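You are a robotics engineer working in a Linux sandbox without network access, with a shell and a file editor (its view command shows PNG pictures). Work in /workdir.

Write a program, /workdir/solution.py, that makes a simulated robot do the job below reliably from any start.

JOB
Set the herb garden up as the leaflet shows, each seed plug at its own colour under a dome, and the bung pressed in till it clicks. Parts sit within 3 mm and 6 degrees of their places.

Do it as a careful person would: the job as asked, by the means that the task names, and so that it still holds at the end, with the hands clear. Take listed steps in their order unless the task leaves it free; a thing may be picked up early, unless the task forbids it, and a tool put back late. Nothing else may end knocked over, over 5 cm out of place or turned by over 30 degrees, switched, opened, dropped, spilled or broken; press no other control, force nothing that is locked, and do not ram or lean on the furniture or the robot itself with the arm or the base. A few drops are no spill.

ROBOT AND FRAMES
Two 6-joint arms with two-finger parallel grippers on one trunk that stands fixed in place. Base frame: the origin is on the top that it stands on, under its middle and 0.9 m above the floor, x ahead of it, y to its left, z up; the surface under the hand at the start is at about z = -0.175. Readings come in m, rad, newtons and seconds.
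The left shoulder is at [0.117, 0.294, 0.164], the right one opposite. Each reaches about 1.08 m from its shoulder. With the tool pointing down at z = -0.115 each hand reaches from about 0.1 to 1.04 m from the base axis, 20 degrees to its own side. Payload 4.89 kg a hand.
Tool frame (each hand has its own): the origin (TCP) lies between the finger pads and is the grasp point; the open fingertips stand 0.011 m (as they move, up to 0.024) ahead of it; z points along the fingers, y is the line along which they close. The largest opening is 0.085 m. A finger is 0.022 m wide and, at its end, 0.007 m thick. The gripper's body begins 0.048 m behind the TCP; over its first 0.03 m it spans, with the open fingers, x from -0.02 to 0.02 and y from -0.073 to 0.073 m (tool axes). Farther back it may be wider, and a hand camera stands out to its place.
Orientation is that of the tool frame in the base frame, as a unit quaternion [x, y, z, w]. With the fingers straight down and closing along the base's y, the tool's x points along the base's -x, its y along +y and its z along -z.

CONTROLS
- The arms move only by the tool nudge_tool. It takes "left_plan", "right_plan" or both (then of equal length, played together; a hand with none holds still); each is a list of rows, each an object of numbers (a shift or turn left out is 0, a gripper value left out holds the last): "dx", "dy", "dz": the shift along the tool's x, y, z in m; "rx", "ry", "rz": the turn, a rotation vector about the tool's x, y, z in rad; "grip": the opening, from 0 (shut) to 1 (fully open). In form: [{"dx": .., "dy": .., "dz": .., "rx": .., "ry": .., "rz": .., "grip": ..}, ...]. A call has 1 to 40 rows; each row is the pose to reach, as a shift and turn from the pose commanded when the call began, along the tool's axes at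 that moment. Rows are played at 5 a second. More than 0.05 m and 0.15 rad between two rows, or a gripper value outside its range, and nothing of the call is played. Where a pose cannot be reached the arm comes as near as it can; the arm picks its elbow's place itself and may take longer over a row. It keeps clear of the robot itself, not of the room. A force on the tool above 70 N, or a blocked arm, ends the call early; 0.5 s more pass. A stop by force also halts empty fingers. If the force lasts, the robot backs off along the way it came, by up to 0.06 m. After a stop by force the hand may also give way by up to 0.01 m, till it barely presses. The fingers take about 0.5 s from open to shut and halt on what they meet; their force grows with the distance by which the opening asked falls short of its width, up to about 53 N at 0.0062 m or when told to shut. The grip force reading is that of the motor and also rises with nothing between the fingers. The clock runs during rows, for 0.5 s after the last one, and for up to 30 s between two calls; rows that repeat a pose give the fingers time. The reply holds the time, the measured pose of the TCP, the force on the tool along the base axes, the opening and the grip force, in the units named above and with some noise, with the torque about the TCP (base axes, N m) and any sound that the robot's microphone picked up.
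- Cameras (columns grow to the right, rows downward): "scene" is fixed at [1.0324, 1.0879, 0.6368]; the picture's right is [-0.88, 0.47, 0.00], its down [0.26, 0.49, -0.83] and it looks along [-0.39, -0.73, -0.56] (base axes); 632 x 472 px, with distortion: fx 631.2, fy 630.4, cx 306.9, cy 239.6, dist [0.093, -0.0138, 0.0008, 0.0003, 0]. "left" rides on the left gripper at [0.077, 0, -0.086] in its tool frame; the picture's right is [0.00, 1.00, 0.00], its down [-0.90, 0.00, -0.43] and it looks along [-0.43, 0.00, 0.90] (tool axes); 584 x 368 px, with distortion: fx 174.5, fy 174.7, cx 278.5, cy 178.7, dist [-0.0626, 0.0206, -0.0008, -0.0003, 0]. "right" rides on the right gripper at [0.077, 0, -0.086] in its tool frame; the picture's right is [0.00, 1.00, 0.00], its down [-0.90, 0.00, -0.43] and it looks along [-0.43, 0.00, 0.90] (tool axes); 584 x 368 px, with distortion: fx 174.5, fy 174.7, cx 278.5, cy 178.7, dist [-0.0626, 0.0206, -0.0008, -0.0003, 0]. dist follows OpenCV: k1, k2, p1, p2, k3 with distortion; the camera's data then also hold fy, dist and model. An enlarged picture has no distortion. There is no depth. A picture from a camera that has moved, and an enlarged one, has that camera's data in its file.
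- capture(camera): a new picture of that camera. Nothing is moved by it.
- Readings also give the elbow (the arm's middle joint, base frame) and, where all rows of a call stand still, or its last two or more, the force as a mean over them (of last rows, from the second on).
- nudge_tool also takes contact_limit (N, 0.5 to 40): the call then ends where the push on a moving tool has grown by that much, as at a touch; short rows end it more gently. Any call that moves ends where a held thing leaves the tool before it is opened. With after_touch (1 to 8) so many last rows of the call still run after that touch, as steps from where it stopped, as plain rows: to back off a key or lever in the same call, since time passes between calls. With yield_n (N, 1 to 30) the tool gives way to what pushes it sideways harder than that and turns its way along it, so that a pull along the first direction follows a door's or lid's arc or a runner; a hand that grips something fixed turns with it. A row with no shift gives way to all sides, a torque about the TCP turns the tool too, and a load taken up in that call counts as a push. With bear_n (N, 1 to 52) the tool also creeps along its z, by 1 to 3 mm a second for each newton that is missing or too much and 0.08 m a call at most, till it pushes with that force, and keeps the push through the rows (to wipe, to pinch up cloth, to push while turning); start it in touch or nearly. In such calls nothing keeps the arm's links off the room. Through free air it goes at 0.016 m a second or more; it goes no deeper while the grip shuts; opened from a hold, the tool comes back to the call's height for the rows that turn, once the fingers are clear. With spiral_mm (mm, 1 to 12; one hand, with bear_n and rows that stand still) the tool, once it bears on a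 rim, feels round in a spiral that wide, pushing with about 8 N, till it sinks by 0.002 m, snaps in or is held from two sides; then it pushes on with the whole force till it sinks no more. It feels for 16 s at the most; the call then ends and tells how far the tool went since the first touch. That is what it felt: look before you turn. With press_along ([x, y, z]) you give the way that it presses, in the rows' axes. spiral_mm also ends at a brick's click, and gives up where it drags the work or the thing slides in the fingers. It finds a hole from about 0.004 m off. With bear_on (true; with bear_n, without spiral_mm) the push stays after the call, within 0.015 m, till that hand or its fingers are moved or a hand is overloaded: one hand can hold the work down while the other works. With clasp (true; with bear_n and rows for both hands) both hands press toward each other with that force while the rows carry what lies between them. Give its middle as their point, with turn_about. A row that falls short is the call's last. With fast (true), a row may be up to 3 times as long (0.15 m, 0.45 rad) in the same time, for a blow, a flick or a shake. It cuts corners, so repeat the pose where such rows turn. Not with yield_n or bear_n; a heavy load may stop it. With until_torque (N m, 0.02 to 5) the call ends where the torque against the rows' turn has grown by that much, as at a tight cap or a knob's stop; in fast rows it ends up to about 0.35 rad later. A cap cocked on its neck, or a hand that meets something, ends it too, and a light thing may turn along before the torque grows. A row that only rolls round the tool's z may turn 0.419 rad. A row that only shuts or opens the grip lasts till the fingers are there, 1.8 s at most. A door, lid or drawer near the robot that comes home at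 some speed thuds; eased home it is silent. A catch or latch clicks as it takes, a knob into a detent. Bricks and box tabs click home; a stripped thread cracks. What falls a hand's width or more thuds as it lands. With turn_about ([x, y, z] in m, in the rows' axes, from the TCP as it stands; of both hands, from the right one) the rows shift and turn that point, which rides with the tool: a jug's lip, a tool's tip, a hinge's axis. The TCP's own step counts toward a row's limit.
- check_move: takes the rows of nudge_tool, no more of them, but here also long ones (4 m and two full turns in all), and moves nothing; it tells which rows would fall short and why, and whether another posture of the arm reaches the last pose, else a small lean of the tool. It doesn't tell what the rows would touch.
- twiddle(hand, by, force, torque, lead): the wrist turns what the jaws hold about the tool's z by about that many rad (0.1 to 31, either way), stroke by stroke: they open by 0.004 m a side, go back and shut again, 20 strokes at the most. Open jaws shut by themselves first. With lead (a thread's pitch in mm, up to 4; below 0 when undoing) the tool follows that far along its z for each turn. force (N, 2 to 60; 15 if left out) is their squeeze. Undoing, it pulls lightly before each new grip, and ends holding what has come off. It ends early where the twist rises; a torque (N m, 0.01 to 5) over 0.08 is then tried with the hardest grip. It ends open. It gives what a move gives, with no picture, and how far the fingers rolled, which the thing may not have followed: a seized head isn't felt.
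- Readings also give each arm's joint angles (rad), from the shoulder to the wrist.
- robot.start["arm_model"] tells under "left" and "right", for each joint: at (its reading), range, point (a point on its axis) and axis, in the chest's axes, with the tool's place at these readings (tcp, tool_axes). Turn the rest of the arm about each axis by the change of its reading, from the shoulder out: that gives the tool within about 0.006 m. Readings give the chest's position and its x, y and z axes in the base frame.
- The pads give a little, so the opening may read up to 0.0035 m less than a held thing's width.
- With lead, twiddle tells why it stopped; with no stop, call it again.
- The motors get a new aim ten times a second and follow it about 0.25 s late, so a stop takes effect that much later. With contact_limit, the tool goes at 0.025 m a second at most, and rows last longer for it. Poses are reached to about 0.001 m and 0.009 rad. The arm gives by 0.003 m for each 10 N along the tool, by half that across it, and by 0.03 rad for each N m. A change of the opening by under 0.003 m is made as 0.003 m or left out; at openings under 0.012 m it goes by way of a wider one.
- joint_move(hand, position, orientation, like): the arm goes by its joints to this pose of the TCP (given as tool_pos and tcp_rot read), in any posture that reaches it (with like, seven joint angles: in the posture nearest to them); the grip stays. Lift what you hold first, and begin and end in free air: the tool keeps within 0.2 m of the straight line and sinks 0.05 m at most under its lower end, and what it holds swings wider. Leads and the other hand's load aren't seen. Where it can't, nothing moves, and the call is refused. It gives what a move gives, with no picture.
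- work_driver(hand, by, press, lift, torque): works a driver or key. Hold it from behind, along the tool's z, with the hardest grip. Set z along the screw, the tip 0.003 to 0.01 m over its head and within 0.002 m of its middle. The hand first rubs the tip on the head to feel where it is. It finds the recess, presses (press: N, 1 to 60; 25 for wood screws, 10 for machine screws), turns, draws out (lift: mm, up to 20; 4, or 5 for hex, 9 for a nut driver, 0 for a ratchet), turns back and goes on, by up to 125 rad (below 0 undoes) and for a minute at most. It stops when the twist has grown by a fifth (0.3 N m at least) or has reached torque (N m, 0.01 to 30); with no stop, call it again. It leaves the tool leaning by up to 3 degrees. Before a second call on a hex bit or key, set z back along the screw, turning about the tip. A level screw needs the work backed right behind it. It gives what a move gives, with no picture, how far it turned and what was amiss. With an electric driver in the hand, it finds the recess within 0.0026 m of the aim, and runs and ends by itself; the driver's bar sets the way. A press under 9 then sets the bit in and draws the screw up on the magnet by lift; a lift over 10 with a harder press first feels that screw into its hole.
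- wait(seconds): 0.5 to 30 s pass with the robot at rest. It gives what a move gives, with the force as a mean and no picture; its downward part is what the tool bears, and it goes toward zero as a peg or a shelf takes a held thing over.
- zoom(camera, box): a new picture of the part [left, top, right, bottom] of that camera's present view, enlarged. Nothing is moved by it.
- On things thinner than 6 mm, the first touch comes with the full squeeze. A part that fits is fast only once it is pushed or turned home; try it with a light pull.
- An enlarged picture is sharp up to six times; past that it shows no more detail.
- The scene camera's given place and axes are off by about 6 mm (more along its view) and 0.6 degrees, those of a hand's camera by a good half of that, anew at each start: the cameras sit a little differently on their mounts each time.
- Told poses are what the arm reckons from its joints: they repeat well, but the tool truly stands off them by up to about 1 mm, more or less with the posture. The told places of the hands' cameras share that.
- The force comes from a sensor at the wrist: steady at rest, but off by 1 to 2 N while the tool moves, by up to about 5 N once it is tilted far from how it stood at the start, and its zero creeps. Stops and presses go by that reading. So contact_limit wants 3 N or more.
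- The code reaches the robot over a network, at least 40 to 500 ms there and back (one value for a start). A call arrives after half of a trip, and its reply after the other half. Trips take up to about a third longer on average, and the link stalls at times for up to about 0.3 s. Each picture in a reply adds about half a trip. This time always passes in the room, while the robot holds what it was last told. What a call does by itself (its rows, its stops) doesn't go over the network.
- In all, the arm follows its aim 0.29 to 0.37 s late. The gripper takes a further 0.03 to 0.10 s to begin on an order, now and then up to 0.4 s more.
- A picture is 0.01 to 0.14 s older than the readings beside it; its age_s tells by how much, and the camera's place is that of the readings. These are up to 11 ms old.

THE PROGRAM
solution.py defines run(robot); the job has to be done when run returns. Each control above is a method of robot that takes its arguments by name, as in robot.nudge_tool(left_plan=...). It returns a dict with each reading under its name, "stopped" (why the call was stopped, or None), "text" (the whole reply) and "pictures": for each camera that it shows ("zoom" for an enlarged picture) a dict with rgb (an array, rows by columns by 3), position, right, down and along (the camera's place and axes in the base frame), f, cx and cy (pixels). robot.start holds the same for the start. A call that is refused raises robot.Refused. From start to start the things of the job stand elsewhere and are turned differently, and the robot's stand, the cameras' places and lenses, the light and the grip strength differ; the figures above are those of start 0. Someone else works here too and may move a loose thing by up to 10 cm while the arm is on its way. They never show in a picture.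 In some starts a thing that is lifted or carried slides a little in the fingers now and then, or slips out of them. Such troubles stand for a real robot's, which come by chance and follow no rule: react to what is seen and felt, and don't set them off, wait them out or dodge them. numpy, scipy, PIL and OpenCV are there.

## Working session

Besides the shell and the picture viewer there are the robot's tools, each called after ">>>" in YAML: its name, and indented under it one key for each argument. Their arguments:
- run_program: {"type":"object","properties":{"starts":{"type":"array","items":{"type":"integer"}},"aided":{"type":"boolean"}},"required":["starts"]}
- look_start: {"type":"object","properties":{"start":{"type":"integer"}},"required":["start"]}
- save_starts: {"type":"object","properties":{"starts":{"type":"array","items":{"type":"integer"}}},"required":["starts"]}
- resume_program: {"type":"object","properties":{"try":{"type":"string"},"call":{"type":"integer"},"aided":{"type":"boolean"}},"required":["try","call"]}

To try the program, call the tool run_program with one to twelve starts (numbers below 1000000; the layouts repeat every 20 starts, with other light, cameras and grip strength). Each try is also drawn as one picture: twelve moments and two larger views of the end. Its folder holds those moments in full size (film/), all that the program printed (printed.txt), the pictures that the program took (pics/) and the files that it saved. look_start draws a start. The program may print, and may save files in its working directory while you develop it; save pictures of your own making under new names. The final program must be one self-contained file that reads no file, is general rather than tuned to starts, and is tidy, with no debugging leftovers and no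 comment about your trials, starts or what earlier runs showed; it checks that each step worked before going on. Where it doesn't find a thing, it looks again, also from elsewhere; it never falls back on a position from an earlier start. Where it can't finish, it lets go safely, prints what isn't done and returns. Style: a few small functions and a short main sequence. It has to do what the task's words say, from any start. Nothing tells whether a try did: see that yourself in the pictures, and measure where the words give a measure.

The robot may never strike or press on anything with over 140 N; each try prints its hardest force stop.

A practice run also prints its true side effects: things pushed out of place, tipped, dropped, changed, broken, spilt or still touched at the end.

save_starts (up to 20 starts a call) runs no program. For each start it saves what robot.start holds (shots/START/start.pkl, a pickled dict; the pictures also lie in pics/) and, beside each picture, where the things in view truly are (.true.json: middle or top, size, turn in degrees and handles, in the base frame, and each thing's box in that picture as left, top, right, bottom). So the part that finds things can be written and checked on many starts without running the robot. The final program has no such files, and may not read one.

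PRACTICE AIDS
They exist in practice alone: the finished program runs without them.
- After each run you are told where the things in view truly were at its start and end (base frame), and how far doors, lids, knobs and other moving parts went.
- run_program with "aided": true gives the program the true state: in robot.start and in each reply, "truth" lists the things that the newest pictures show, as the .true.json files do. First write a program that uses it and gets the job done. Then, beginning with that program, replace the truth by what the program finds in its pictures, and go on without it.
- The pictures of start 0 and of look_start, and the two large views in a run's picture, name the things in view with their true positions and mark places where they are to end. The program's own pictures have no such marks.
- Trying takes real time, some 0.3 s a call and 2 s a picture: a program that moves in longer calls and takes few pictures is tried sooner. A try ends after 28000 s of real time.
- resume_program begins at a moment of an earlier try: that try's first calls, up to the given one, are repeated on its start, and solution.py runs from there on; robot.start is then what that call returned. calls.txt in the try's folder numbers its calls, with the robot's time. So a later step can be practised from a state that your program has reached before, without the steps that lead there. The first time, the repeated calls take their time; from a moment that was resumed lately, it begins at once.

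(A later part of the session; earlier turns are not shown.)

```bash
cd /workdir && cat src/d_job.py
```

```text
# ---------------------------------------------------------------- the table

SMALL = ('pump', 'cup', 'dome', 'bung', *SEEDS)
BODY = Shape(cone('any', 60, 60, 0, 900), *[cone('any', 80, 80, 0, 230, 60, y) for y in (-420, 420)],
             block('any', 360, 3000, -900, -5))
HAND = len(gripper_balls(0))


class Bench:
    """The robot and what it knows of the table."""

    def __init__(self, robot):
        readings = dict(robot.start)
        self.arms = [Arm(robot, name, readings) for name in ('left', 'right')]
        self.loose, self.built, self.scenery = [], [], []
        self.missing = []   # loose things that are no longer where they were
        self.spots = []     # level places where a part may be put down
        self.level = None

    def other(self, arm):
        return self.arms[arm.side > 0]

    def cost(self, arm, tool, opening, margin=7 * MM, ignore=None):
        """Near 0 for an easy pose with the margin clear all round, over 1 where something would be touched."""
        posture = arm.balls(tool, opening)
        if posture is None:
            return 9
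        balls, roll = posture
        room = [(thing.distance(balls[:, :3]) - balls[:, 3]).min()
                for thing in self.loose + self.built + self.scenery if thing is not ignore]
        room += [(BODY.distance(balls[:HAND + 18, :3]) - balls[:HAND + 18, 3]).min(),
                 max((apart(balls, parked) - .03 for _, parked in self.other(arm).rests), default=1),
                 (balls[:, 2] - balls[:, 3]).min() - self.level + margin / 2]
        return min(max(1 - min(room) / margin, 0), 8) + .02 * abs(roll) + .2 * max(abs(roll) - 2.5, 0)

    def travel(self, arm, goal, opening=None):
        """Up, across above everything on the way, and down to the goal. Tells whether the hand got there."""
        start = arm.pose
        load = gripper_balls(arm.opening)[:48:4, :3]
        if arm.held:
            load = np.vstack([load, carry(arm.hold, arm.held.shape.rims[::2, :3])])

        def route(height):
            ends = [raised(pose, max(height - pose[2, 3], 0)) for pose in (start, goal)]
            return ends[:1] + arm.sweep(*ends)

        def is_clear(poses, limit):
            points = np.vstack([carry(pose, load) for pose in poses])
            return (points[:, 2].min() > self.level + .072
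                    and all(thing.distance(points).min() > .022 for thing in self.loose + self.built)
                    and all(self.cost(arm, pose, arm.opening) < limit for pose in poses[1:]))

        heights = np.arange(min(start[2, 3], goal[2, 3]), self.level + .42, .02)
        limits = (max(min(self.cost(arm, goal, arm.opening), .9) + .1, .5), .7)
        poses = next((route(height) for limit, height in product(limits, heights) if is_clear(route(height), limit)), None)
        if poses is None:
            return False
        self.make_way(arm, poses + [goal])
        if gap(arm.pose, start) > .02:
            return self.travel(arm, goal, opening)
        poses = between(start, poses[0], .03) + poses + poses[-1:] + between(poses[-1], goal, .03) + [goal] * 2
        return arm.follow(poses, opening) and gap(arm.pose, goal) < 6 * MM

    def make_way(self, arm, poses, mutual=True):
        """Sends the other arm to a rest from which it does not hinder these poses."""
        other = self.other(arm)
        needed = np.vstack([posture[0] for posture in (arm.balls(pose, .085) for pose in poses) if posture] or [[9] * 4])
        rest, _ = max(other.rests, key=lambda rest: min(apart(needed, rest[1]), .08) - .01 * gap(rest[0], other.pose))
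        if gap(other.pose, rest) > .02:
            tops = [raised(other.pose, rise) for rise in np.linspace(max(rest[2, 3] - other.pose[2, 3], 0), 0, 12)]
            top = next((pose for pose in tops if other.balls(pose, .085)), tops[-1])
            route = between(other.pose, top, .035) + [top] + other.sweep(top, rest) + [rest]
            if mutual and any(gap(arm.pose, pose) < .02 for pose, _ in arm.rests):
                self.make_way(other, route, False)
            other.follow(route)

    def survey(self):
        """Finds the table, the leaflet and the tank, trues both cameras and notes the loose parts."""
        guess, views = self.arms[0].pose[2, 3] - .32, []
        for arm in self.arms:
            top = raised(arm.pose, .1)
            for yaw in (0, -1.4, 1.4):
                arm.move(top @ spin(yaw))
                views.append(arm.look())
        self.level = table_height(views, guess) - 4 * MM
        self.scenery = [thing for thing in find('leaflet', views, self.level, 20)
                        if thing.score > .25 and thing.pose[0, 3] > .12][:1]
        tank = next(iter(find('tank', views, self.level, 3)), None)
        if tank is None:
            raise Stuck('the tank was not found')
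        self.built = [tank]
        for arm in self.arms:
            rests = [frame(arm.base * (1, 1, 0), (0, 0, arm.side * swing)) @ pointing((.44, 0, self.level + .4), 0)
                     for swing in (-.2, 0, .3, .6, .9)]
            rests = [pose for pose in rests if self.cost(arm, pose, .085, .025) < .5] or rests[:1]
            arm.rests = [(pose, arm.balls(pose, .085)[0]) for pose in rests]
        for arm in self.arms:
            self.true_camera(arm, tank)
        self.level = tank.pose[2, 3]
        ring = [carry(tank.pose @ spin(k * PI / 12), (.2, 0, 0)) for k in range(24)]
        self.spots = sorted(ring, key=lambda spot: patchiness(views, spot))[:8]
        for thing in self.scenery:
            fit(thing, views, (12, 8, 4), STANDING + (0, 0, 0, .02, 0, 0, 0, 0))
        views = [view.without([tank]) for view in views]
        for kind in GRASPS:
            self.note(find(kind, views, self.level + 3 * MM, 8 if kind in ('cup', 'dome', 'post') else 4), .22)
        crowd = np.median([thing.middle for thing in self.loose if thing.kind in SMALL] or [tank.middle], axis=0)
        if view := self.visit(crowd, .36, .16):
            self.scan(view, SMALL, crowd, .22)
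        return tank

    def true_camera(self, arm, tank):
        """Fits the camera's mounting to pictures of the tank from several sides."""
        views, middle = [], carry(tank.pose, (0, .01, .05))
        for yaw, lean in ((-1.9, .35), (-.6, -.35), (.6, .35), (1.9, -.35)):
            poses = [arm.viewpoint(middle, .3, yaw * turn, lean * tilt) for turn in (1, .6) for tilt in (1, -1, 0)]
            pose = next((pose for pose in poses if self.cost(arm, pose, .085, .02) < .5), None)
            if pose is not None and self.travel(arm, pose):
                views.append(arm.look(tank.points()))
        if len(views) < 2 or fit(tank, views, (20, 12, 8, 5, 3, 2, 1.5, 1), STANDING, camera=arm.correction).score < .3:
            raise Stuck('the tank could not be measured')

    def note(self, found, least):
        """Enters good finds among the loose things, in the stead of what was noted at their places."""
        def weight(thing):
            return thing.score * (1.5 if thing.shape.turns == 1 or thing.tilt > .3 else 1)

        for thing in sorted(found, key=weight):
            if thing.score > least and not self.is_on_garden(thing) and not any(map(thing.overlaps, self.scenery)):
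                rivals = [other for other in self.loose if thing.overlaps(other) or other.overlaps(thing)]
                if all((other.kind == thing.kind and other.tilt < .3) or weight(other) < weight(thing) for other in rivals):
                    self.loose = [other for other in self.loose if other not in rivals] + [thing]

    def scan(self, view, kinds, centre, reach):
        for kind in kinds:
            self.note(find(kind, [view], self.level + 3 * MM, 5, centre, reach), .33)

    def visit(self, target, distance, reach, lean=0):
        """A picture of the target's surroundings, taken by an empty hand; None if neither gets there."""
        def effort(way):
            arm, pose = way
            return (self.cost(arm, pose, arm.opening, .02) + gap(arm.pose, pose) / 5 + abs(pose[1, 3] - arm.base[1]) / 4
                    + abs(wrap(heading(pose) - heading(arm.pose))) / 30)

        ways = [(arm, arm.viewpoint(target, distance, yaw, lean))
                for arm in self.arms if not arm.held for yaw in np.arange(-3, 3.1, .5)]
        for arm, pose in sorted(ways, key=effort)[:3]:
            if self.cost(arm, pose, arm.opening, .02) < .6 and self.travel(arm, pose):
                return arm.look(around(target, reach))
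        return None

    def stereo(self, target, distance, reach):
        """Pictures of the target from two sides, as far as they can be had."""
        return [view for lean in (.35, -.35) if (view := self.visit(target, distance, reach, lean))]

    def is_possible(self, thing):
        """Whether the thing rests on something and runs into nothing."""
        points = thing.points()
        foot = points[:, 2].min() - self.level
        gaps = {other: other.distance(points) for other in self.built + self.loose + self.scenery}
        hollow = ('deck', 'cup') if thing.kind in SEEDS else ('deck',)
        return (foot > -5 * MM and (foot < 17 * MM or min(map(min, gaps.values())) < 4 * MM)
                and all(np.mean(gaps[other] < -2 * MM) < .1 for other in gaps if other.kind not in hollow))

    def recheck(self, views, centre):
        """Follows the loose things round the centre; those that are gone are noted as missing."""
        for thing in [thing for thing in self.loose if np.linalg.norm(thing.middle - centre) < .16]:
            others = [other for other in self.built + self.loose if other is not thing]
            if any(view.sample(view.clear, thing.points())[1].all() for view in views):
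                if fit(thing, [view.plain() for view in views], (8, 4, 2, 1), LOOSE, others).score < .3:
                    self.doubt(thing)

    def guesses(self, last, views, reach):
        """The poses in which a thing may lie near its last one, the likeliest first."""
        known, guide = self.built + self.loose, self.guide
        views = [view.without(known) for view in views]
        floors = [self.level + 3 * MM]
        if guide.distance(np.r_[last.middle[:2], guide.middle[2]]) < reach + .04:
            floors.append(guide.pose[2, 3] + (6 if guide.kind == 'deck' else 12) * MM)
        found = [thing for view, floor in product(views, floors)
                 for thing in find_fallen(last.kind, view, np.r_[last.middle[:2], floor], reach, 6 if reach > .1 else 14)]
        for thing in found + [last] * bool(views):
            fit(thing, views, (8, 5, 3, 1.5, 1, .6), FALLEN, self.built)
            steady = min(abs(thing.tilt - tilt) for tilt in (0, 1.37, 1.53, PI)) < .1
            thing.score = all_round(thing, views, known) * (1 if steady else .87)
            if thing.kind in ('pump', *SEEDS) and reach < .1:
                thing.score *= .5 + .5 * np.mean([tip_shown(thing, view, known) for view in views])
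        return sorted(filter(self.is_possible, found + [last] * bool(views)), key=lambda thing: -thing.score)

    def seek(self, last):
        """Looks for a thing that may now lie in any way near its last pose: first widely, then closely."""
        centre, span, spots = np.r_[last.middle[:2], self.level + .03], last.shape.span, []
        views = self.stereo(centre, .29, .15)
        self.recheck(views, centre)
        for rough in self.guesses(copy(last), views, .16):
            if rough.score > .15 and len(spots) < 3 and all(np.linalg.norm(rough.middle - spot) > .035 for spot in spots):
                spots.append(rough.middle)
                views = self.stereo(rough.middle, .18 + span, 1.3 * span + .015)
                for thing in self.guesses(rough, views, span / 2 + .01)[:1]:
                    if thing.score > .4:
                        self.loose.append(thing)
                        return True
        return False

    def doubt(self, thing):
        """Strikes the thing off, to be looked for afresh."""
        self.loose.remove(thing)
        self.missing.append(thing)

    def candidates(self, kind):
        """The loose things of a kind. While none is known, the hands look over the table bit by bit."""
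        for thing in [thing for thing in self.missing if thing.kind == kind]:
            self.missing.remove(thing)
            self.seek(thing)
        middle = self.built[0].pose[:3, 3]
        stations = sorted((np.array([x, y, self.level]) for x in (.1, .27, .44, .61, .78) for y in np.arange(-.5, .6, .25)),
                          key=lambda station: np.linalg.norm(station - middle))
        for closely, station in product((False, True), stations):
            if any(thing.kind == kind for thing in self.loose):
                break
            if closely:
                self.seek(Thing(kind, frame(station)))
            elif view := self.visit(station, .38, .12):
                known = {thing.kind for thing in self.loose + self.built}
                self.scan(view, [other for other in GRASPS if other in (kind, *SMALL) or other not in known], station, .22)
        return [thing for thing in self.loose if thing.kind == kind]

    def is_on_garden(self, thing):
        return (abs(carry(inverse(self.built[0].pose), thing.middle)[:2]) < (.14, .08)).all()

    def take(self, thing):
        """Strikes the thing off, and remembers the level place that it leaves free."""
        self.loose.remove(thing)
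        foot = thing.points()[:, 2].min()
        if foot < self.level + 8 * MM and thing.kind != 'post' and not self.is_on_garden(thing):
            offsets = [(-.06, 0, 0), (0, 0, 0), (.06, 0, 0)] if thing.kind == 'deck' else [thing.shape.middle]
            self.spots += [np.r_[spot[:2], foot] for spot in carry(thing.pose, offsets)]

    def free_spots(self, thing):
        """Level places near the thing with much room round them."""
        def room(spot):
            return min(other.distance(spot + .02 * UP) for other in self.loose + self.built + self.scenery if other is not thing)

        spots = sorted(self.spots, key=lambda spot: min(room(spot), .11) - .1 * np.linalg.norm(spot - thing.middle))
        return [spot for spot in spots[-6:] if room(spot) > .03]

    @property
    def guide(self):
        """The part by which the garden is followed."""
        return next((thing for thing in self.built if thing.kind == 'deck'), self.built[0])

    def track(self, view, cover=()):
        """Follows the garden by its deck, should it have been nudged. Tells whether it is still about there."""
        guide = self.guide
        seen, others = Thing(guide.kind, guide.pose), [thing for thing in (*self.built, *cover) if thing is not guide]
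        if guide.kind == 'deck':
            fit(seen, [view], (4, 2, 1, .6), SEATED, others=others)
        if judge(seen, [view], others, .03) < (.33 if guide.kind == 'deck' else .12):
            return False
        self.shift(seen.pose @ inverse(guide.pose))
        return True

    def shift(self, change):
        for thing in self.built:
            thing.pose = change @ thing.pose

    def regard(self):
        """A picture of the whole garden, which is searched for and measured anew."""
        tank, guide = self.built[0], self.guide
        for distance, reach in ((.3, .14), (.38, .22), (.44, .3)):
            view = self.visit(guide.pose[:3, 3], distance, reach)
            for seen in find(guide.kind, [view], guide.pose[2, 3], 4, guide.pose[:3, 3], .3) if view else ():
                seen.pose[2, 3] = guide.pose[2, 3]
                others = [Thing(thing.kind, seen.pose @ inverse(guide.pose) @ thing.pose)
                          for thing in self.built if thing is not guide]
                if fit(seen, [view], (4, 2, 1, .6), SEATED, others=others).score > .4:
                    self.shift(seen.pose @ inverse(guide.pose))
                    fit(tank, [view], (1.5, 1, .6), SEATED, others=self.built[1:])
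                    return view
        raise Stuck('the garden was lost from sight')


def apart(balls, others):
    return (np.linalg.norm(balls[:, None, :3] - others[:, :3], axis=2) - balls[:, 3:] - others[:, 3]).min()
```

```bash
cd /workdir && cat src/e_main.py
```

```text
# ---------------------------------------------------------------- grasps

# where the fingertips go on an upright part (y, z), its width there, and the opening that grips it
GRASPS = {'pump': (0, 19, 32, 27), 'deck': (-29, 9, 12, 5), 'cup': (0, 34, 36, 30.5), 'dome': (0, 5, 44, 39),
          'bung': (0, 13, 22, 13), 'post': (0, 100, 16, 9), 'lamp': (0, 5, 30, 21),
          **{seed: (0, 42, 17, 12.5) for seed in SEEDS}}
# the same for one that has toppled (z, width, opening)
WAISTS = {'pump': (18, 32, 27), 'cup': (31.5, 44, 38), 'dome': (10, 44, 39), 'bung': (13, 22, 15), 'post': (112, 16, 9),
          **{seed: (33, 24.5, 18.5) for seed in SEEDS}}
LEANS = (-.8, -.55, 0, .55, .8, 1.05)
HOVER = 25 * MM
TAMPED = ('post', 'lamp')   # square parts, which may stick part of the way in


@dataclass
class Grasp:
    """The tool's frame in the part's, the part's width and the opening that grips it."""
    tool: np.ndarray
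    width: float
    shut: float
    cost: float
    seats: bool     # whether the part can be put in its place when held so

    @property
    def open(self):
        return self.width + 9 * MM

    def is_made(self, opening):
        return max(self.shut + 1.2 * MM, self.width - 5.5 * MM) < opening < self.width + 3 * MM


@dataclass(eq=False)
class Place:
    """Where a part belongs: its offset from its host, and how far it slides in (mm)."""
    kind: str
    host: 'Place'
    offset: tuple
    depth: float
    thing: Thing = None

    def poses(self):
        """The poses in which the part sits right."""
        seat = self.host.thing.pose @ frame(np.array(self.offset) * MM)
        count = SHAPES[self.kind].turns or 24
        return [seat @ spin(2 * PI * k / count) for k in range(count)]

    def nearest(self, pose):
        """The right pose that is least turned from this one."""
        seat = min(self.poses(), key=lambda seat: np.linalg.norm(turn_of(inverse(seat) @ pose)))
        return seat if SHAPES[self.kind].turns else seat @ spin(turn_of(inverse(seat) @ pose)[2])


@dataclass
class Plan:
    """A way to pick a thing up. With a rest, the tool pose for that, the thing is first put down the right way up."""
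    cost: float
    arm: Arm
    thing: Thing
    grasp: Grasp
    rest: np.ndarray = None

    @property
    def tool(self):
        return self.thing.pose @ self.grasp.tool


def upright_grasps(thing):
    """Grasps from above the part's top. The steeply leant ones only serve to draw a round part out of a tight corner."""
    y, z, width, shut = np.array(GRASPS[thing.kind]) * MM
    count = {0: 24, 1: 2, 4: 4}[thing.shape.turns]
    for lean, turn in product((0, .17, -.17, .35, -.35, .55, -.55, .8, -.8), range(count)):
        tool = pointing((0, y, z + (4 + 11 * min(abs(lean), .35)) * MM), PI / 2 + 2 * PI * turn / count, lean)
        yield Grasp(tool @ frame((0, 0, 4 * MM - finger_reach(width))), width, shut, abs(lean) + thing.tilt / 2,
                    abs(lean) < .4 or thing.shape.turns > 0)


def waist_grasps(thing):
    """Grasps across a toppled part, with the fingers closing along a level line."""
    z, width, shut = np.array(WAISTS[thing.kind]) * MM
    waist, axis = carry(thing.pose, z * UP), thing.pose[:3, 2]
    room = waist[2] - thing.points()[:, 2].min() - 2 * MM
    for turn, lean in product(np.arange(0, 2 * PI, PI if abs(axis[2]) < .97 else PI / 6), LEANS):
        beyond = min((room - 11 * MM * abs(np.sin(lean))) / np.cos(lean), 7 * MM)
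        tool = pointing(waist, np.arctan2(axis[1], axis[0]) + turn, lean) @ frame((0, 0, beyond - finger_reach(width)))
        yield Grasp(inverse(thing.pose) @ tool, width, shut, .6, thing.kind == 'post')


def end_grasps(thing):
    """Grasps on both ends of a part that lies too close to something to be taken by its waist."""
    length, axis = 2 * thing.shape.middle[2], thing.pose[:3, 2]
    for turn, lean in product((PI / 2, -PI / 2), (0, .3, -.3)):
        tool = pointing(thing.middle, np.arctan2(axis[1], axis[0]) + turn, lean) @ frame((0, 0, 5 * MM - finger_reach(length)))
        yield Grasp(inverse(thing.pose) @ tool, length, length - 6 * MM, .8, False)


def grasps(thing):
    if thing.tilt < .8:
        yield from upright_grasps(thing)
    if thing.tilt > .3 and thing.kind in WAISTS:
        yield from waist_grasps(thing)
    if abs(thing.tilt - PI / 2) < .35 and not thing.shape.turns:
        yield from end_grasps(thing)


def overlook(tool, height):
    """A pose above and beside the tool's, leant but little, from which the camera sees past the fingers."""
    ahead = np.interp(lean_of(tool), (.35, .8), (.025, .11))
    place = tool[:3, 3] + carry(spin(heading(tool)), (ahead, .02, height))
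    return pointing(place, heading(tool), np.clip(lean_of(tool), -.35, .35))


def pick_height(bench, thing, tool):
    return max(bench.level + .1, thing.points()[:, 2].max() + .045) + .024 - tool[2, 3]


def way_cost(bench, arm, tool, height, grasp, ignore=None):
    """The cost of going down to a pose with the fingers just open, and of looking at it from above."""
    if tool[2, 2] > -.45:
        return 9
    poses = [tool, raised(tool, height / 3), raised(tool, height * 2 / 3), overlook(tool, height)]
    costs = [bench.cost(arm, pose, grasp.open, ignore=ignore) for pose in poses]
    return max(costs) if max(costs[2:]) < 1 else 9


def pick_cost(bench, plan):
    return way_cost(bench, plan.arm, plan.tool, pick_height(bench, plan.thing, plan.tool), plan.grasp, plan.thing)


def best_seat(bench, arm, place, hold, grasp):
    """The cost and tool pose of the easiest way to seat a part that is held so."""
    return min(((way_cost(bench, arm, tool, place.depth * MM + 2 * HOVER, grasp, place.host.thing), tool)
                for tool in (seat @ inverse(hold) for seat in place.poses())), key=lambda way: way[0])


def righting_cost(bench, arm, part, opening, ignore):
    """The cost of leaning over the top of a lying part, as a hand must that is to stand it up."""
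    yaw = np.arctan2(part.pose[1, 2], part.pose[0, 2])
    return min(bench.cost(arm, pointing(part.middle + .02 * UP, yaw + turn, lean), opening, .02, ignore)
               for turn, lean in ((0, .8), (PI, -.8)))


def best_rest(bench, plan):
    """The cost and tool pose of the best way to put a toppled part down: upright, or else at least lying free."""
    thing, arm, lean = plan.thing, plan.arm, lean_of(plan.tool)
    axis = (spin(-heading(plan.tool)) @ thing.pose)[:3, 2]
    leans = {tilt: lean + wrap(tilt - np.arctan2(axis[0], axis[2])) for tilt in (0, PI / 2, -PI / 2)}
    if abs(axis[1]) > .7:
        leans = {PI / 2: 0}
    ways = [(9, None)]
    for tilt in [tilt for tilt in leans if LEANS[0] - .05 < leans[tilt] < LEANS[-1] + .05]:
        for spot, yaw in product(bench.free_spots(thing), np.arange(8) * PI / 4):
            tool = pointing((0, 0, 0), yaw, leans[tilt])
            part = Thing(thing.kind, tool @ inverse(plan.grasp.tool))
            tool[:3, 3] = spot - (*part.middle[:2], part.points()[:, 2].min())
            cost = way_cost(bench, arm, tool, .09, plan.grasp, thing) + .1 * gap(tool, plan.tool)
            if tilt:
                part.pose = tool @ inverse(plan.grasp.tool)
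                cost += .8 + min(righting_cost(bench, arm, part, plan.grasp.open, thing), 1)
            ways.append((cost + .3 * abs(tool[1, 3] - arm.base[1]), tool))
    return min(ways, key=lambda way: way[0])


def best_plan(bench, things, place, failed):
    """The arm, thing and grasp that serve best both to pick the part and to put it down again; None if there are none."""
    plans = [Plan(0, arm, thing, grasp) for thing in things for arm in bench.arms for grasp in grasps(thing)]
    for plan in plans:
        plan.cost = (bench.cost(plan.arm, plan.tool, plan.grasp.open, ignore=plan.thing) + plan.grasp.cost
                     + .3 * abs(plan.tool[1, 3] - plan.arm.base[1]) + 2 * max(.55 - plan.thing.score, 0)
                     + sum(.3 * np.exp(-np.linalg.norm((plan.tool - tool)[:3] * (1, 1, 1, 50))) for tool in failed))
    best, endings = Plan(6, None, None, None), {}
    for plan in sorted(plans, key=lambda plan: plan.cost):
        if plan.cost + .03 > best.cost:
            break
        way = plan.arm, plan.thing, *plan.grasp.tool[0 if plan.thing.shape.turns else 2:].round(3).flat
        if way not in endings:      # it is the same for all turns about a round part's axis
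            endings[way] = ((best_seat(bench, plan.arm, place, inverse(plan.grasp.tool), plan.grasp)[0], None)
                            if plan.grasp.seats else best_rest(bench, plan))
        cost, plan.rest = endings[way]
        plan.cost += max(pick_cost(bench, plan) - .06, 0) + max(cost - .06, 0)
        best = min(best, plan, key=lambda plan: plan.cost)
    return best if best.arm else None


# ---------------------------------------------------------------- picking and placing

def inspect(bench, arm, thing):
    """Measures the thing and notes its neighbours. If it has gone, looks for it round about and says so."""
    centre = thing.middle
    view = arm.look(np.vstack([thing.points(), around(centre, .07)]))
    bench.loose.remove(thing)
    fit(thing, [view.plain()], (8, 4, 2, 1, .6), LOOSE, bench.built)
    bench.scan(view, SMALL, centre, .11)
    rivals = [other.score for other in bench.loose if other.kind != thing.kind and other.overlaps(thing)]
    if thing.score > (.42 if thing.tilt < .3 else .3) and judge(thing, [view], bench.built) >= max(rivals, default=0):
        bench.loose = [other for other in bench.loose if not other.overlaps(thing)] + [thing]
        return True
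    bench.scan(arm.look(), [thing.kind], centre, .25)
    if not any(other.kind == thing.kind and np.linalg.norm(other.middle - centre) < .15 for other in bench.loose):
        bench.seek(thing)
    return False


def pick(bench, plan):
    """Carries out the plan if the thing is where it was expected. Tells whether the hand holds it."""
    arm, thing, grasp = plan.arm, plan.thing, plan.grasp
    aimed, expected, height = plan.tool, pick_cost(bench, plan), pick_height(bench, thing, plan.tool)
    if not bench.travel(arm, overlook(aimed, height), grasp.open) or not inspect(bench, arm, thing):
        return False
    if gap(plan.tool, aimed) > 12 * MM or pick_cost(bench, plan) > max(expected + .2, .5):
        return False
    arm.move(raised(plan.tool, height))
    arm.settle(raised(plan.tool, height - 30 * MM))
    if not arm.feel(plan.tool, 4, 4 * MM) or gap(arm.pose, plan.tool) < 2.5 * MM:
        arm.grip(grasp.shut)
        if grasp.is_made(arm.opening):
            bench.take(thing)
            arm.held, arm.grasp, arm.origin, arm.hold = thing, grasp, arm.pose, inverse(arm.pose) @ thing.pose
            arm.hold[1, 3] = inverse(grasp.tool)[1, 3]
            return True
        arm.grip(grasp.open)
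    arm.move(raised(plan.tool, height))
    return False


def let_go(arm):
    """Opens the fingers and draws the hand up clear of the part."""
    part, arm.held, tool = arm.held, None, arm.pose
    part.pose = tool @ arm.hold
    arm.grip(arm.grasp.open)
    height = part.points()[:, 2].max() + .07 - tool[2, 3]
    arm.follow(between(tool, raised(tool, height), .015) + [raised(tool, height)])
    arm.move(overlook(tool, height))
    return part


def put_down(bench, arm, rest):
    """Sets the held part down by touch: at the rest, or where it is if the way there is barred."""
    bench.travel(arm, raised(rest, .03))
    foot = Thing(arm.held.kind, arm.pose @ arm.hold).points()[:, 2].min()
    arm.feel(raised(arm.pose, bench.level - .01 - foot), 4)
    return let_go(arm)


def fetch(bench, place):
    """Picks a part for the place, standing it up first if need be, and returns the arm that holds it."""
    failed = []
    for _ in range(12):
        things = bench.candidates(place.kind)
        if not things:
            raise Stuck(f'no {place.kind} was found')
        astray = [thing for thing in things if bench.is_on_garden(thing)]
        plan = best_plan(bench, astray or things, place, failed)
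        if plan is None:
            for thing in astray or things:
                bench.doubt(thing)
        elif not pick(bench, plan):
            failed.append(plan.tool)
        elif plan.rest is None:
            return plan.arm
        else:
            bench.seek(put_down(bench, plan.arm, plan.rest))
    raise Stuck(f'the {place.kind} could not be picked up')


def measure_hold(arm, view):
    """Measures the held part, which may have slid or tipped in the fingers."""
    pads, expected = arm.pose @ frame((0, 0, .015)), arm.pose @ arm.hold
    kind, angular = arm.held.kind, arm.held.shape.turns > 0
    widths = (4, 2, 1, .6, .4) if angular else (8, 4, 2, 1, .6, .4)
    fits = [fit(Thing(kind, pads @ frame(turn=(0, tip, 0)) @ inverse(pads) @ expected), [view.plain()], widths, IN_HAND,
                pivot=pads) for tip in ((0, -.07, .07, -.14, .14, -.21, .21) if angular else (0,))]
    best = max(fits, key=lambda part: part.score - np.linalg.norm(turn_of(inverse(expected) @ part.pose)) / 2)
    if best.score > .3:
        arm.hold = inverse(arm.pose) @ best.pose
    arm.held.pose, arm.held.score = arm.pose @ arm.hold, best.score


def measure(bench, arm, place, tool):
    """Measures the held part and its place. Returns the tool pose that seats it, and whether the garden was seen."""
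    part, host = arm.held, place.host.thing
    mouth = raised(place.nearest(tool @ arm.hold), place.depth * MM)[:3, 3]
    view = arm.look(np.vstack([carry(arm.pose @ arm.hold, part.shape.rims[:, :3]), around(mouth, .045)]))
    measure_hold(arm, view)
    seen = bench.track(view, [part])
    if seen and host.kind in ('cup', 'post'):
        lean = .02 * (host.kind == 'post')
        others = [thing for thing in bench.built + [part] if thing is not host]
        again = fit(Thing(host.kind, host.pose), [view], (2, 1, .6), (MM, MM, 0, lean, lean, .01, 0, 0), others)
        host.pose = again.pose if again.score > .3 else host.pose
    return place.nearest(tool @ arm.hold) @ inverse(arm.hold), seen


def press_home(bench, arm, place, tool):
    """Presses the bung till it clicks. A new grip, a quarter turn round, sets straight one that has gone askew."""
    home = place.nearest(tool @ arm.hold)
    across = min((home @ spin(turn) @ inverse(arm.hold) for turn in (PI / 2, -PI / 2)),
                 key=lambda pose: bench.cost(arm, pose, arm.grasp.open, ignore=place.host.thing))
    arm.press()
    for pose in (across, tool, across):
        if arm.clicked:
            return
        part, arm.held = arm.held, None
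        arm.grip(arm.grasp.open)
        arm.settle(raised(pose, 5 * MM))
        arm.held = part
        arm.grip(arm.grasp.shut)
        arm.press()
    if not arm.clicked:
        let_go(arm)
        raise Stuck('the bung would not click')


def ease_in(bench, arm, place, tool):
    """Lowers the part by touch, feeling round for the mouth if it lands on the rim. Tells whether it went in."""
    def is_within(height):
        return arm.pose[2, 3] < tool[2, 3] + height * MM

    arm.clicked = False
    above, below = raised(tool, (place.depth + 4) * MM), raised(tool, -8 * MM)
    if arm.feel(above, 8, 5 * MM):
        return False
    arm.settle(above)
    if not arm.feel(below, 5):
        return False
    if place.kind == 'bung':
        press_home(bench, arm, place, tool)
        return True
    enough = 11 if place.kind in TAMPED else 2.5
    if not is_within(2.5):
        arm.feel(below, 15 if place.kind in TAMPED else 10, MM)
    if not is_within(enough):
        arm.wiggle()
    return is_within(enough)


def seat(bench, arm, place):
    """Carries the held part to its place and puts it in. Tells whether that worked."""
    height = place.depth * MM + HOVER
    for attempt in range(3):
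        if attempt:
            bench.regard()
        cost, tool = best_seat(bench, arm, place, arm.hold, arm.grasp)
        if cost > 6 or not bench.travel(arm, raised(tool, height)):
            continue
        for _ in range(3):
            aimed, (tool, seen) = tool, measure(bench, arm, place, tool)
            if gap(tool, aimed) < 2.5 * MM:
                break
            arm.move(raised(tool, height))
        if attempt and arm.held.score < .3:
            break
        if attempt or (seen and arm.held.score > .3):
            if ease_in(bench, arm, place, tool):
                return True
            arm.move(raised(tool, height))
    return False


def tamp(bench, arm, place):
    """Presses a part home with the shut fingers."""
    top = carry(place.poses()[0], (SHAPES[place.kind].rims[:, 2].max() + finger_reach(0)) * UP)
    turn = min(np.arange(-2, 3) * PI / 4,
               key=lambda turn: bench.cost(arm, pointing(top, heading(arm.pose) + turn), 0) + abs(turn) / 10)
    tool = pointing(top, heading(arm.pose) + turn)
    if bench.travel(arm, raised(tool, .035), 0):
        arm.feel(raised(tool, -8 * MM), 18, 3 * MM)
        arm.move(raised(tool, .035))
        arm.move(overlook(tool, .05), .04)


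def sits_right(bench, views, place, part):
    """Whether the pictures show the part in its place."""
    for view in views:
        bench.track(view, [part])
    views = [view.plain() for view in views]
    part.pose = right = place.poses()[0]
    fit(part, views, (5, 2.5, 1, .6), PLACED, bench.built)
    error = inverse(right) @ part.pose
    if (part.score < (.27 if part.kind == 'lamp' else .4) or abs(error[2, 3]) > 3 * MM
            or gap(right, part.pose) > 6 * MM or np.linalg.norm(turn_of(error)) > .1):
        return False
    part.pose = frame((*error[:2, 3] @ right[:2, :2].T, 0)) @ right
    fit(part, views, (1.5, 1, .6), SEATED, bench.built)
    if part.kind == 'deck':
        bench.shift(part.pose @ inverse(right))
    return True


def sits_right_from_two_sides(bench, place, part):
    bench.built.append(part)
    views = bench.stereo(part.middle, .18 + part.shape.span, part.shape.span + .04)
    bench.built.remove(part)
    return bool(views) and sits_right(bench, views, place, part)


def finish(bench, arm, place):
    """Lets go of a part that has gone in and checks it. Tells whether it sits right; if not, it is looked for."""
    part = let_go(arm)
    if part.kind in TAMPED:
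        tamp(bench, arm, place)
    view = arm.look(np.vstack([part.points(), around(part.middle, .05)]))
    if sits_right(bench, [view], place, part) or sits_right_from_two_sides(bench, place, part):
        place.thing = part
        bench.built.append(part)
        return True
    bench.seek(part)
    return False


def mend(bench, place):
    """Makes sure that a part is still in its place, and puts it back if it is not."""
    bench.built.remove(place.thing)
    if sits_right_from_two_sides(bench, place, place.thing):
        bench.built.append(place.thing)
    else:
        bench.seek(place.thing)
        assemble(bench, place)


def assemble(bench, place):
    """Fetches a part, seats it and checks it. One that falls or sits badly is looked for and taken again."""
    for attempt in range(6):
        if attempt and place.kind == 'lamp':
            mend(bench, place.host)
        try:
            arm = fetch(bench, place)
            if not seat(bench, arm, place):
                bench.seek(put_down(bench, arm, arm.origin))
            elif finish(bench, arm, place):
                return
        except Slipped as slip:
            any(map(bench.seek, slip.args))
    raise Stuck(f'the {place.kind} does not sit right')


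def colours_of(view, deck):
    """The seed colour that is marked beside each hole."""
    hues = [np.angle(np.mean(np.exp(1j * np.radians(view.sample(view.hsv[..., 0], carry(
        deck.pose, [((x + k) * MM, y * MM, 6 * MM) for k in range(-10, 11, 2)]))[0])))) for x, y in MARKS]
    return max(permutations(SEEDS), key=lambda seeds: sum(np.cos(hue - np.radians(COLOURS[seed][0]))
                                                          for hue, seed in zip(hues, seeds)))


def steps(bench):
    """The places in the leaflet's order."""
    tank = Place('tank', None, (0, 0, 0), 0, bench.survey())
    yield Place('pump', tank, (*CRADLE, 12), 10)
    bench.regard()
    yield (deck := Place('deck', tank, (0, 0, 62), 8))
    seeds = colours_of(bench.regard(), deck.thing)
    cups = [Place('cup', deck, (*hole, -24), 30) for hole in HOLES]
    yield from cups
    for cup, seed in zip(cups, seeds):
        yield Place(seed, cup, (0, 0, 3), 39)
    for cup in cups:
        yield Place('dome', cup, (0, 0, 32.5), 26)
    yield Place('bung', deck, (*BUNG_HOLE, 0), 6)
    yield (post := Place('post', tank, (*SOCKET, 45), 25))
    yield Place('lamp', post, (0, 0, 125), 20)


def park(bench):
    """Sets down whatever is still held and takes both hands up and aside."""
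    for arm in sorted(bench.arms, key=lambda arm: arm.held is None):
        if arm.held:
            with suppress(Slipped):
                put_down(bench, arm, arm.origin)
        if arm.rests:
            bench.travel(arm, arm.rests[len(arm.rests) // 2][0], WIDEST)


def run(robot):
    bench = Bench(robot)
    try:
        for place in steps(bench):
            assemble(bench, place)
    except (Stuck, robot.Refused) as reason:
        left = Counter(KIT) - Counter(thing.kind for thing in bench.built)
        print(f'Stopped: {reason}. Not done:', ', '.join(f'{count} x {kind}' for kind, count in left.items()))
    park(bench)
```

```bash
cd /workdir && sed -n 85,122p src/b_sight.py; cat dev.py; cat ed.py; cat sm.py; ls; ls tries 2>/dev/null | tail -20
```

```text
    def read(self, pixels, *layer):
        """The index of these pixels and whether each shows the room."""
        inside = np.clip(pixels, 2, self.size - 3)
        u, v = np.moveaxis(np.rint(inside).astype(int), -1, 0)
        return (v, u), self.clear[v, u] & (inside == pixels).all(-1)

    def sample(self, layers, points):
        index, seen = self.read(self.project(points))
        return layers[index], seen

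    def pixel(self, point):
        """The size of a pixel at this point."""
        return max(carry(inverse(self.pose), point)[2], .05) / self.focus[0]

    def facing(self, thing, others=()):
        """Points, tangents and colours of the edges that face the camera."""
        eye = self.pose[:3, 3]
        rows = thing.shape.edges(carry(inverse(thing.pose), eye))
        points = carry(thing.pose, rows[:, :3])
        sight = unit(eye - points)
        free = ~np.any([other.hides(points, sight, .03 * (other is not thing)) for other in (thing, *others)], axis=0)
        return points[free], rows[free, 3:6] @ thing.pose[:3, :3].T, rows[free, 6].astype(int)

    def normals(self, points, tangents):
        along = self.project(points + 1e-4 * tangents) - self.project(points)
        return np.exp(1j * np.arctan2(along[:, 0], -along[:, 1]))

    def edges(self, thing, others=()):
        """The same, with the normals in the picture in place of the tangents."""
        points, tangents, colours = self.facing(thing, others)
        return points, self.normals(points, tangents), colours

    def telling(self, thing, others=()):
        """Points, tangents, colours and weights of edges; the outline counts most, and all directions count alike."""
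        points, tangents, colours = self.facing(thing, others)
        sight = unit(points - self.pose[:3, 3])
        across = np.cross(sight, tangents)
        aside = unit(across)

# ================================================================ dev hooks
import pickle as _pk, time as _tm, sys as _sys, traceback as _tb
LOG = dict(views=[], fits=[], notes=[], events=[])
_out = []; HARD = 2300
def say(*a): _out.append(' '.join(map(str, a)))
def _f(p):
    z = p[:3, 2]
    return '(%.1f %.1f %.1f) y%.0f t%.1f' % (*(p[:3, 3] * 1000), np.degrees(np.arctan2(p[1, 0], p[0, 0])), np.degrees(np.arccos(np.clip(z[2], -1, 1))))
def _v(x): return '[' + ' '.join('%.1f' % a for a in x) + ']'
_look = Arm.look
def _look2(self, points=None):
    v = _look(self, points); v.id = len(LOG['views'])
    LOG['views'].append(dict(hand=self.name, tool=self.pose, opening=self.opening, cal=self.correction.copy(), told=v.told, truth=LOG.get('truth'), t=self.readings['t'], who=_sys._getframe(1).f_code.co_name,
                             pic={k: x for k, x in LOG['pic'].items() if k != 'rgb'}, png=cv2.imencode('.png', LOG['pic']['rgb'])[1]))
    return v
Arm.look = _look2
_fit = fit
def fit(thing, views, widths, *a, **k):
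    first = thing.pose.copy(); r = _fit(thing, views, widths, *a, **k)
    who = _sys._getframe(1).f_code.co_name
    if who not in ('find', 'guesses') or thing.score > .3: LOG['fits'].append(dict(who=who, kind=thing.kind, views=[v.id for v in views], first=first, pose=thing.pose.copy(), score=thing.score, others=[(o.kind, o.pose.copy()) for o in k.get('others', ())]))
    if who not in ('find', '<listcomp>', 'guesses', 'measure_hold'):
        d = inverse(first) @ thing.pose
        say('  fit', who, thing.kind, [v.id for v in views], _f(thing.pose), 's%.2f' % thing.score + ('/%.2f' % judge(thing, views, k.get('others', ()), .03) if who == 'track' else ''), 'moved', _v((thing.pose - first)[:3, 3] * 1000), _v(np.degrees(turn_of(d))),
              ('cal ' + _v(k['camera'] * 1000)) if k.get('camera') is not None else '')
    return r
class _Spy:
    def __init__(s, r): s.r = r; s.start = r.start; s.Refused = r.Refused; s.n = 0
    def __getattr__(s, name):
        def call(**k):
            rep = getattr(s.r, name)(**k); s.n += 1
            if rep.get('t', 0) > HARD: raise RuntimeError('hard time cap')
            if rep.get('pictures'): LOG['pic'] = list(rep['pictures'].values())[0]; LOG['truth'] = rep.get('truth')
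            extra = {a: b for a, b in rep.items() if not a.startswith(('left_', 'right_', 'chest', 'stopped')) and a not in ('t', 'text', 'pictures', 'truth') and 'joints allow' not in a and 'so far' not in a}
            h = 'left' if 'left_plan' in k else 'right'
            if name == 'nudge_tool' and (rep['stopped'] or extra or len(k) > 1 or len(k[h + '_plan'][0]) < 3 or len(k[h + '_plan']) == 2):
                st = (rep['stopped'] or '').replace('the force on the tool changed by as much as was asked', 'touch').replace('; the commanded pose', '|').split('|')[0].split('): ')[-1]
                say('  #%d t%.0f' % (s.n, rep['t']), h, ' '.join('%s=%s' % (a, b) for a, b in k.items() if 'plan' not in a and a != 'press_along'), _v(np.array(rep[h + '_tool_pos']) * 1000), 'F', _v(rep[h + '_wrist_force']), 'open %.1f' % (rep[h + '_opening'] * 1000), rep[h + '_grip_force'], st[:200], ('!! ' + str(extra)) if extra else '')
            LOG['notes'].append((s.n, name, rep['text']))
            return rep
        return call
def _wrap(name, before=None, after=None):
    old = globals()[name]
    def new(*a, **k):
        if before: before(*a, **k)
        r = old(*a, **k)
        if after: after(r, *a, **k)
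        return r
    globals()[name] = new
def _a(bench, place):
    say('==', place.kind, place.offset, 'cpu %.0f' % _tm.process_time(), 'call', bench.arms[0].robot.n)
    if place.kind == 'pump':
        for t in bench.loose + bench.scenery: say('  loose', t.kind, _f(t.pose), round(t.score, 2))
_wrap('assemble', _a)
_wrap('best_plan', None, lambda r, b, things, *a: say('  NO PLAN', [(t.kind, _f(t.pose)) for t in things]) if r is None else say('  plan cost %.2f' % r.cost, r.arm.name, _f(r.thing.pose), 'tool', _v(r.tool[:3, 3] * 1000), 'y%.0f l%.0f' % (np.degrees(heading(r.tool)), np.degrees(lean_of(r.tool))), 'of', len(things), '' if r.rest is None else 'REST %s y%.0f l%.0f' % (_v(r.rest[:3, 3] * 1000), np.degrees(heading(r.rest)), np.degrees(lean_of(r.rest)))))
_guesses = Bench.guesses
def _guesses2(self, last, views, reach):
    e = dict(kind=last.kind, last=last.pose.copy(), centre=last.middle, reach=reach, views=[v.id for v in views], built=[(t.kind, t.pose.copy()) for t in self.built], loose=[(t.kind, t.pose.copy()) for t in self.loose], level=self.level)
    LOG['events'].append(e); r = _guesses(self, last, views, reach); e['found'] = [(t.pose.copy(), t.score) for t in r]
    say('  SEEK' if reach > .15 else '    CLOSE', len(LOG['events']) - 1, last.kind, e['views'], ' | '.join('%s t%.0f %.2f' % (_v(t.middle * 1000), np.degrees(t.tilt), t.score) for t in r[:2])); return r
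Bench.guesses = _guesses2
_wrap('ease_in', None, lambda r, b, arm, place, tool: say('  eased', place.kind, r, 'off', _v((arm.pose - tool)[:3, 3] * 1000)))
_wrap('sits_right', None, lambda r, bench, views, place, part: say('  sits', place.kind, r, 'in tank', _f(inverse(bench.built[0].pose) @ part.pose)))
_mh = measure_hold
def measure_hold(arm, view):
    first = arm.pose @ arm.hold; _mh(arm, view); p = arm.held.pose
    say('  hold', arm.held.kind, [view.id], _f(p), 's%.2f' % arm.held.score, 'moved', _v((p - first)[:3, 3] * 1000), _v(np.degrees(turn_of(inverse(first) @ p))))
_wrap('colours_of', None, lambda r, *a: say('  colours', r))
def _after_park(r, bench):
    if not bench.built: return
    rb = bench.arms[0].robot; p = rb.start['pictures']['scene']
    d = carry(bench.built[0].pose, (0, 0, .09)) - np.array(p['position']); z = d @ np.array(p['along'])
    u, v = p['cx'] + p['f'] * (d @ np.array(p['right'])) / z, p['cy'] + p['f'] * (d @ np.array(p['down'])) / z
    h = p['f'] * .17 / z
    rb.zoom(camera='scene', box=[int(max(u - h, 0)), int(max(v - .75 * h, 0)), int(min(u + h, 631)), int(min(v + .75 * h, 471))])
    say('END t %.0f' % bench.arms[0].readings['t'], 'tank', _f(bench.built[0].pose))
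_wrap('park', None, _after_park)
_run = run
def run(robot):
    t0 = _tm.time(); c0 = _tm.process_time()
    try:
        _run(_Spy(robot))
    except Exception:
        say(_tb.format_exc()); raise
    finally:
        LOG.pop('pic', 0); _pk.dump(LOG, open('log.pkl', 'wb')); open('dev.txt', 'w').write('\n'.join(_out) + '\n'); print('real %.0f s cpu %.0f s' % (_tm.time() - t0, _tm.process_time() - c0))
def sub(f,a,b):
    f='/workdir/src/'+{'a':'a_kit','b':'b_sight','c':'c_arm','d':'d_job','e':'e_main'}.get(f,f)+'.py'
    s=open(f).read(); assert s.count(a)==1,(f,s.count(a),a); open(f,'w').write(s.replace(a,b))
def cut(f,a,b,new):
    """replace from the start of a up to (not including) b"""
    f='/workdir/src/'+{'a':'a_kit','b':'b_sight','c':'c_arm','d':'d_job','e':'e_main'}.get(f,f)+'.py'
    s=open(f).read(); assert s.count(a)==1,(f,s.count(a),a); i=s.index(a); j=s.index(b,i+len(a)) if b else len(s); open(f,'w').write(s[:i]+new+s[j:])
"""sm.py RUN... : short account of a run"""
import sys,re
for r in sys.argv[1:]:
    print('#####',r); cur='';
    for l in open(f'runs/{r}/dev.txt'):
        l=re.sub(r"(, )?'hardest press[^,]*, trunk or arm so far': '\d+ N', 'stops so far': \d+|(, )?'stops so far': \d+",'',l.rstrip()).replace('!! {}','').replace('np.float64','').replace("!! {'heard': 'thud'}",'')
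        if l.startswith('=='): cur=l; n=0; continue
        if 'plan cost' in l: n+=1
        if re.search(r'SEEK|CLOSE|DROP|STUCK|NO PLAN|END|False|Traceback|Error|left the tool|above 70|blocked|spiral',l) or ('plan cost' in l and (n>1 or 'REST' in l or float(l.split()[2])>1)) or ('!!' in l and 'snap' not in l) or (' sits ' in l and n>1):
            if cur: print(cur); cur=''
            print(l[:170])
armtest.py
b2.py
b3.py
bm.py
build.sh
bv.py
c1.py
cal1.pkl
ch.py
dev.py
dry.py
dv.py
ed.py
exp.py
explore_base.py
fake.py
fin.py
geo.py
inject.py
m1.py
m2.py
m3.py
m4.py
m5.py
m6.py
m7.py
mont.py
pics
runs
short.py
shots
sm.py
sol.py
sol_old.py
solution.py
src
start0
t1.py
t10.py
t11.py
t12.py
t13.py
t14.py
t15.py
t16.py
t17.py
t18.py
t19.py
t2.py
t20.py
t21.py
t22.py
t3.py
t4.py
t5.py
t6.py
t9.py
v
```

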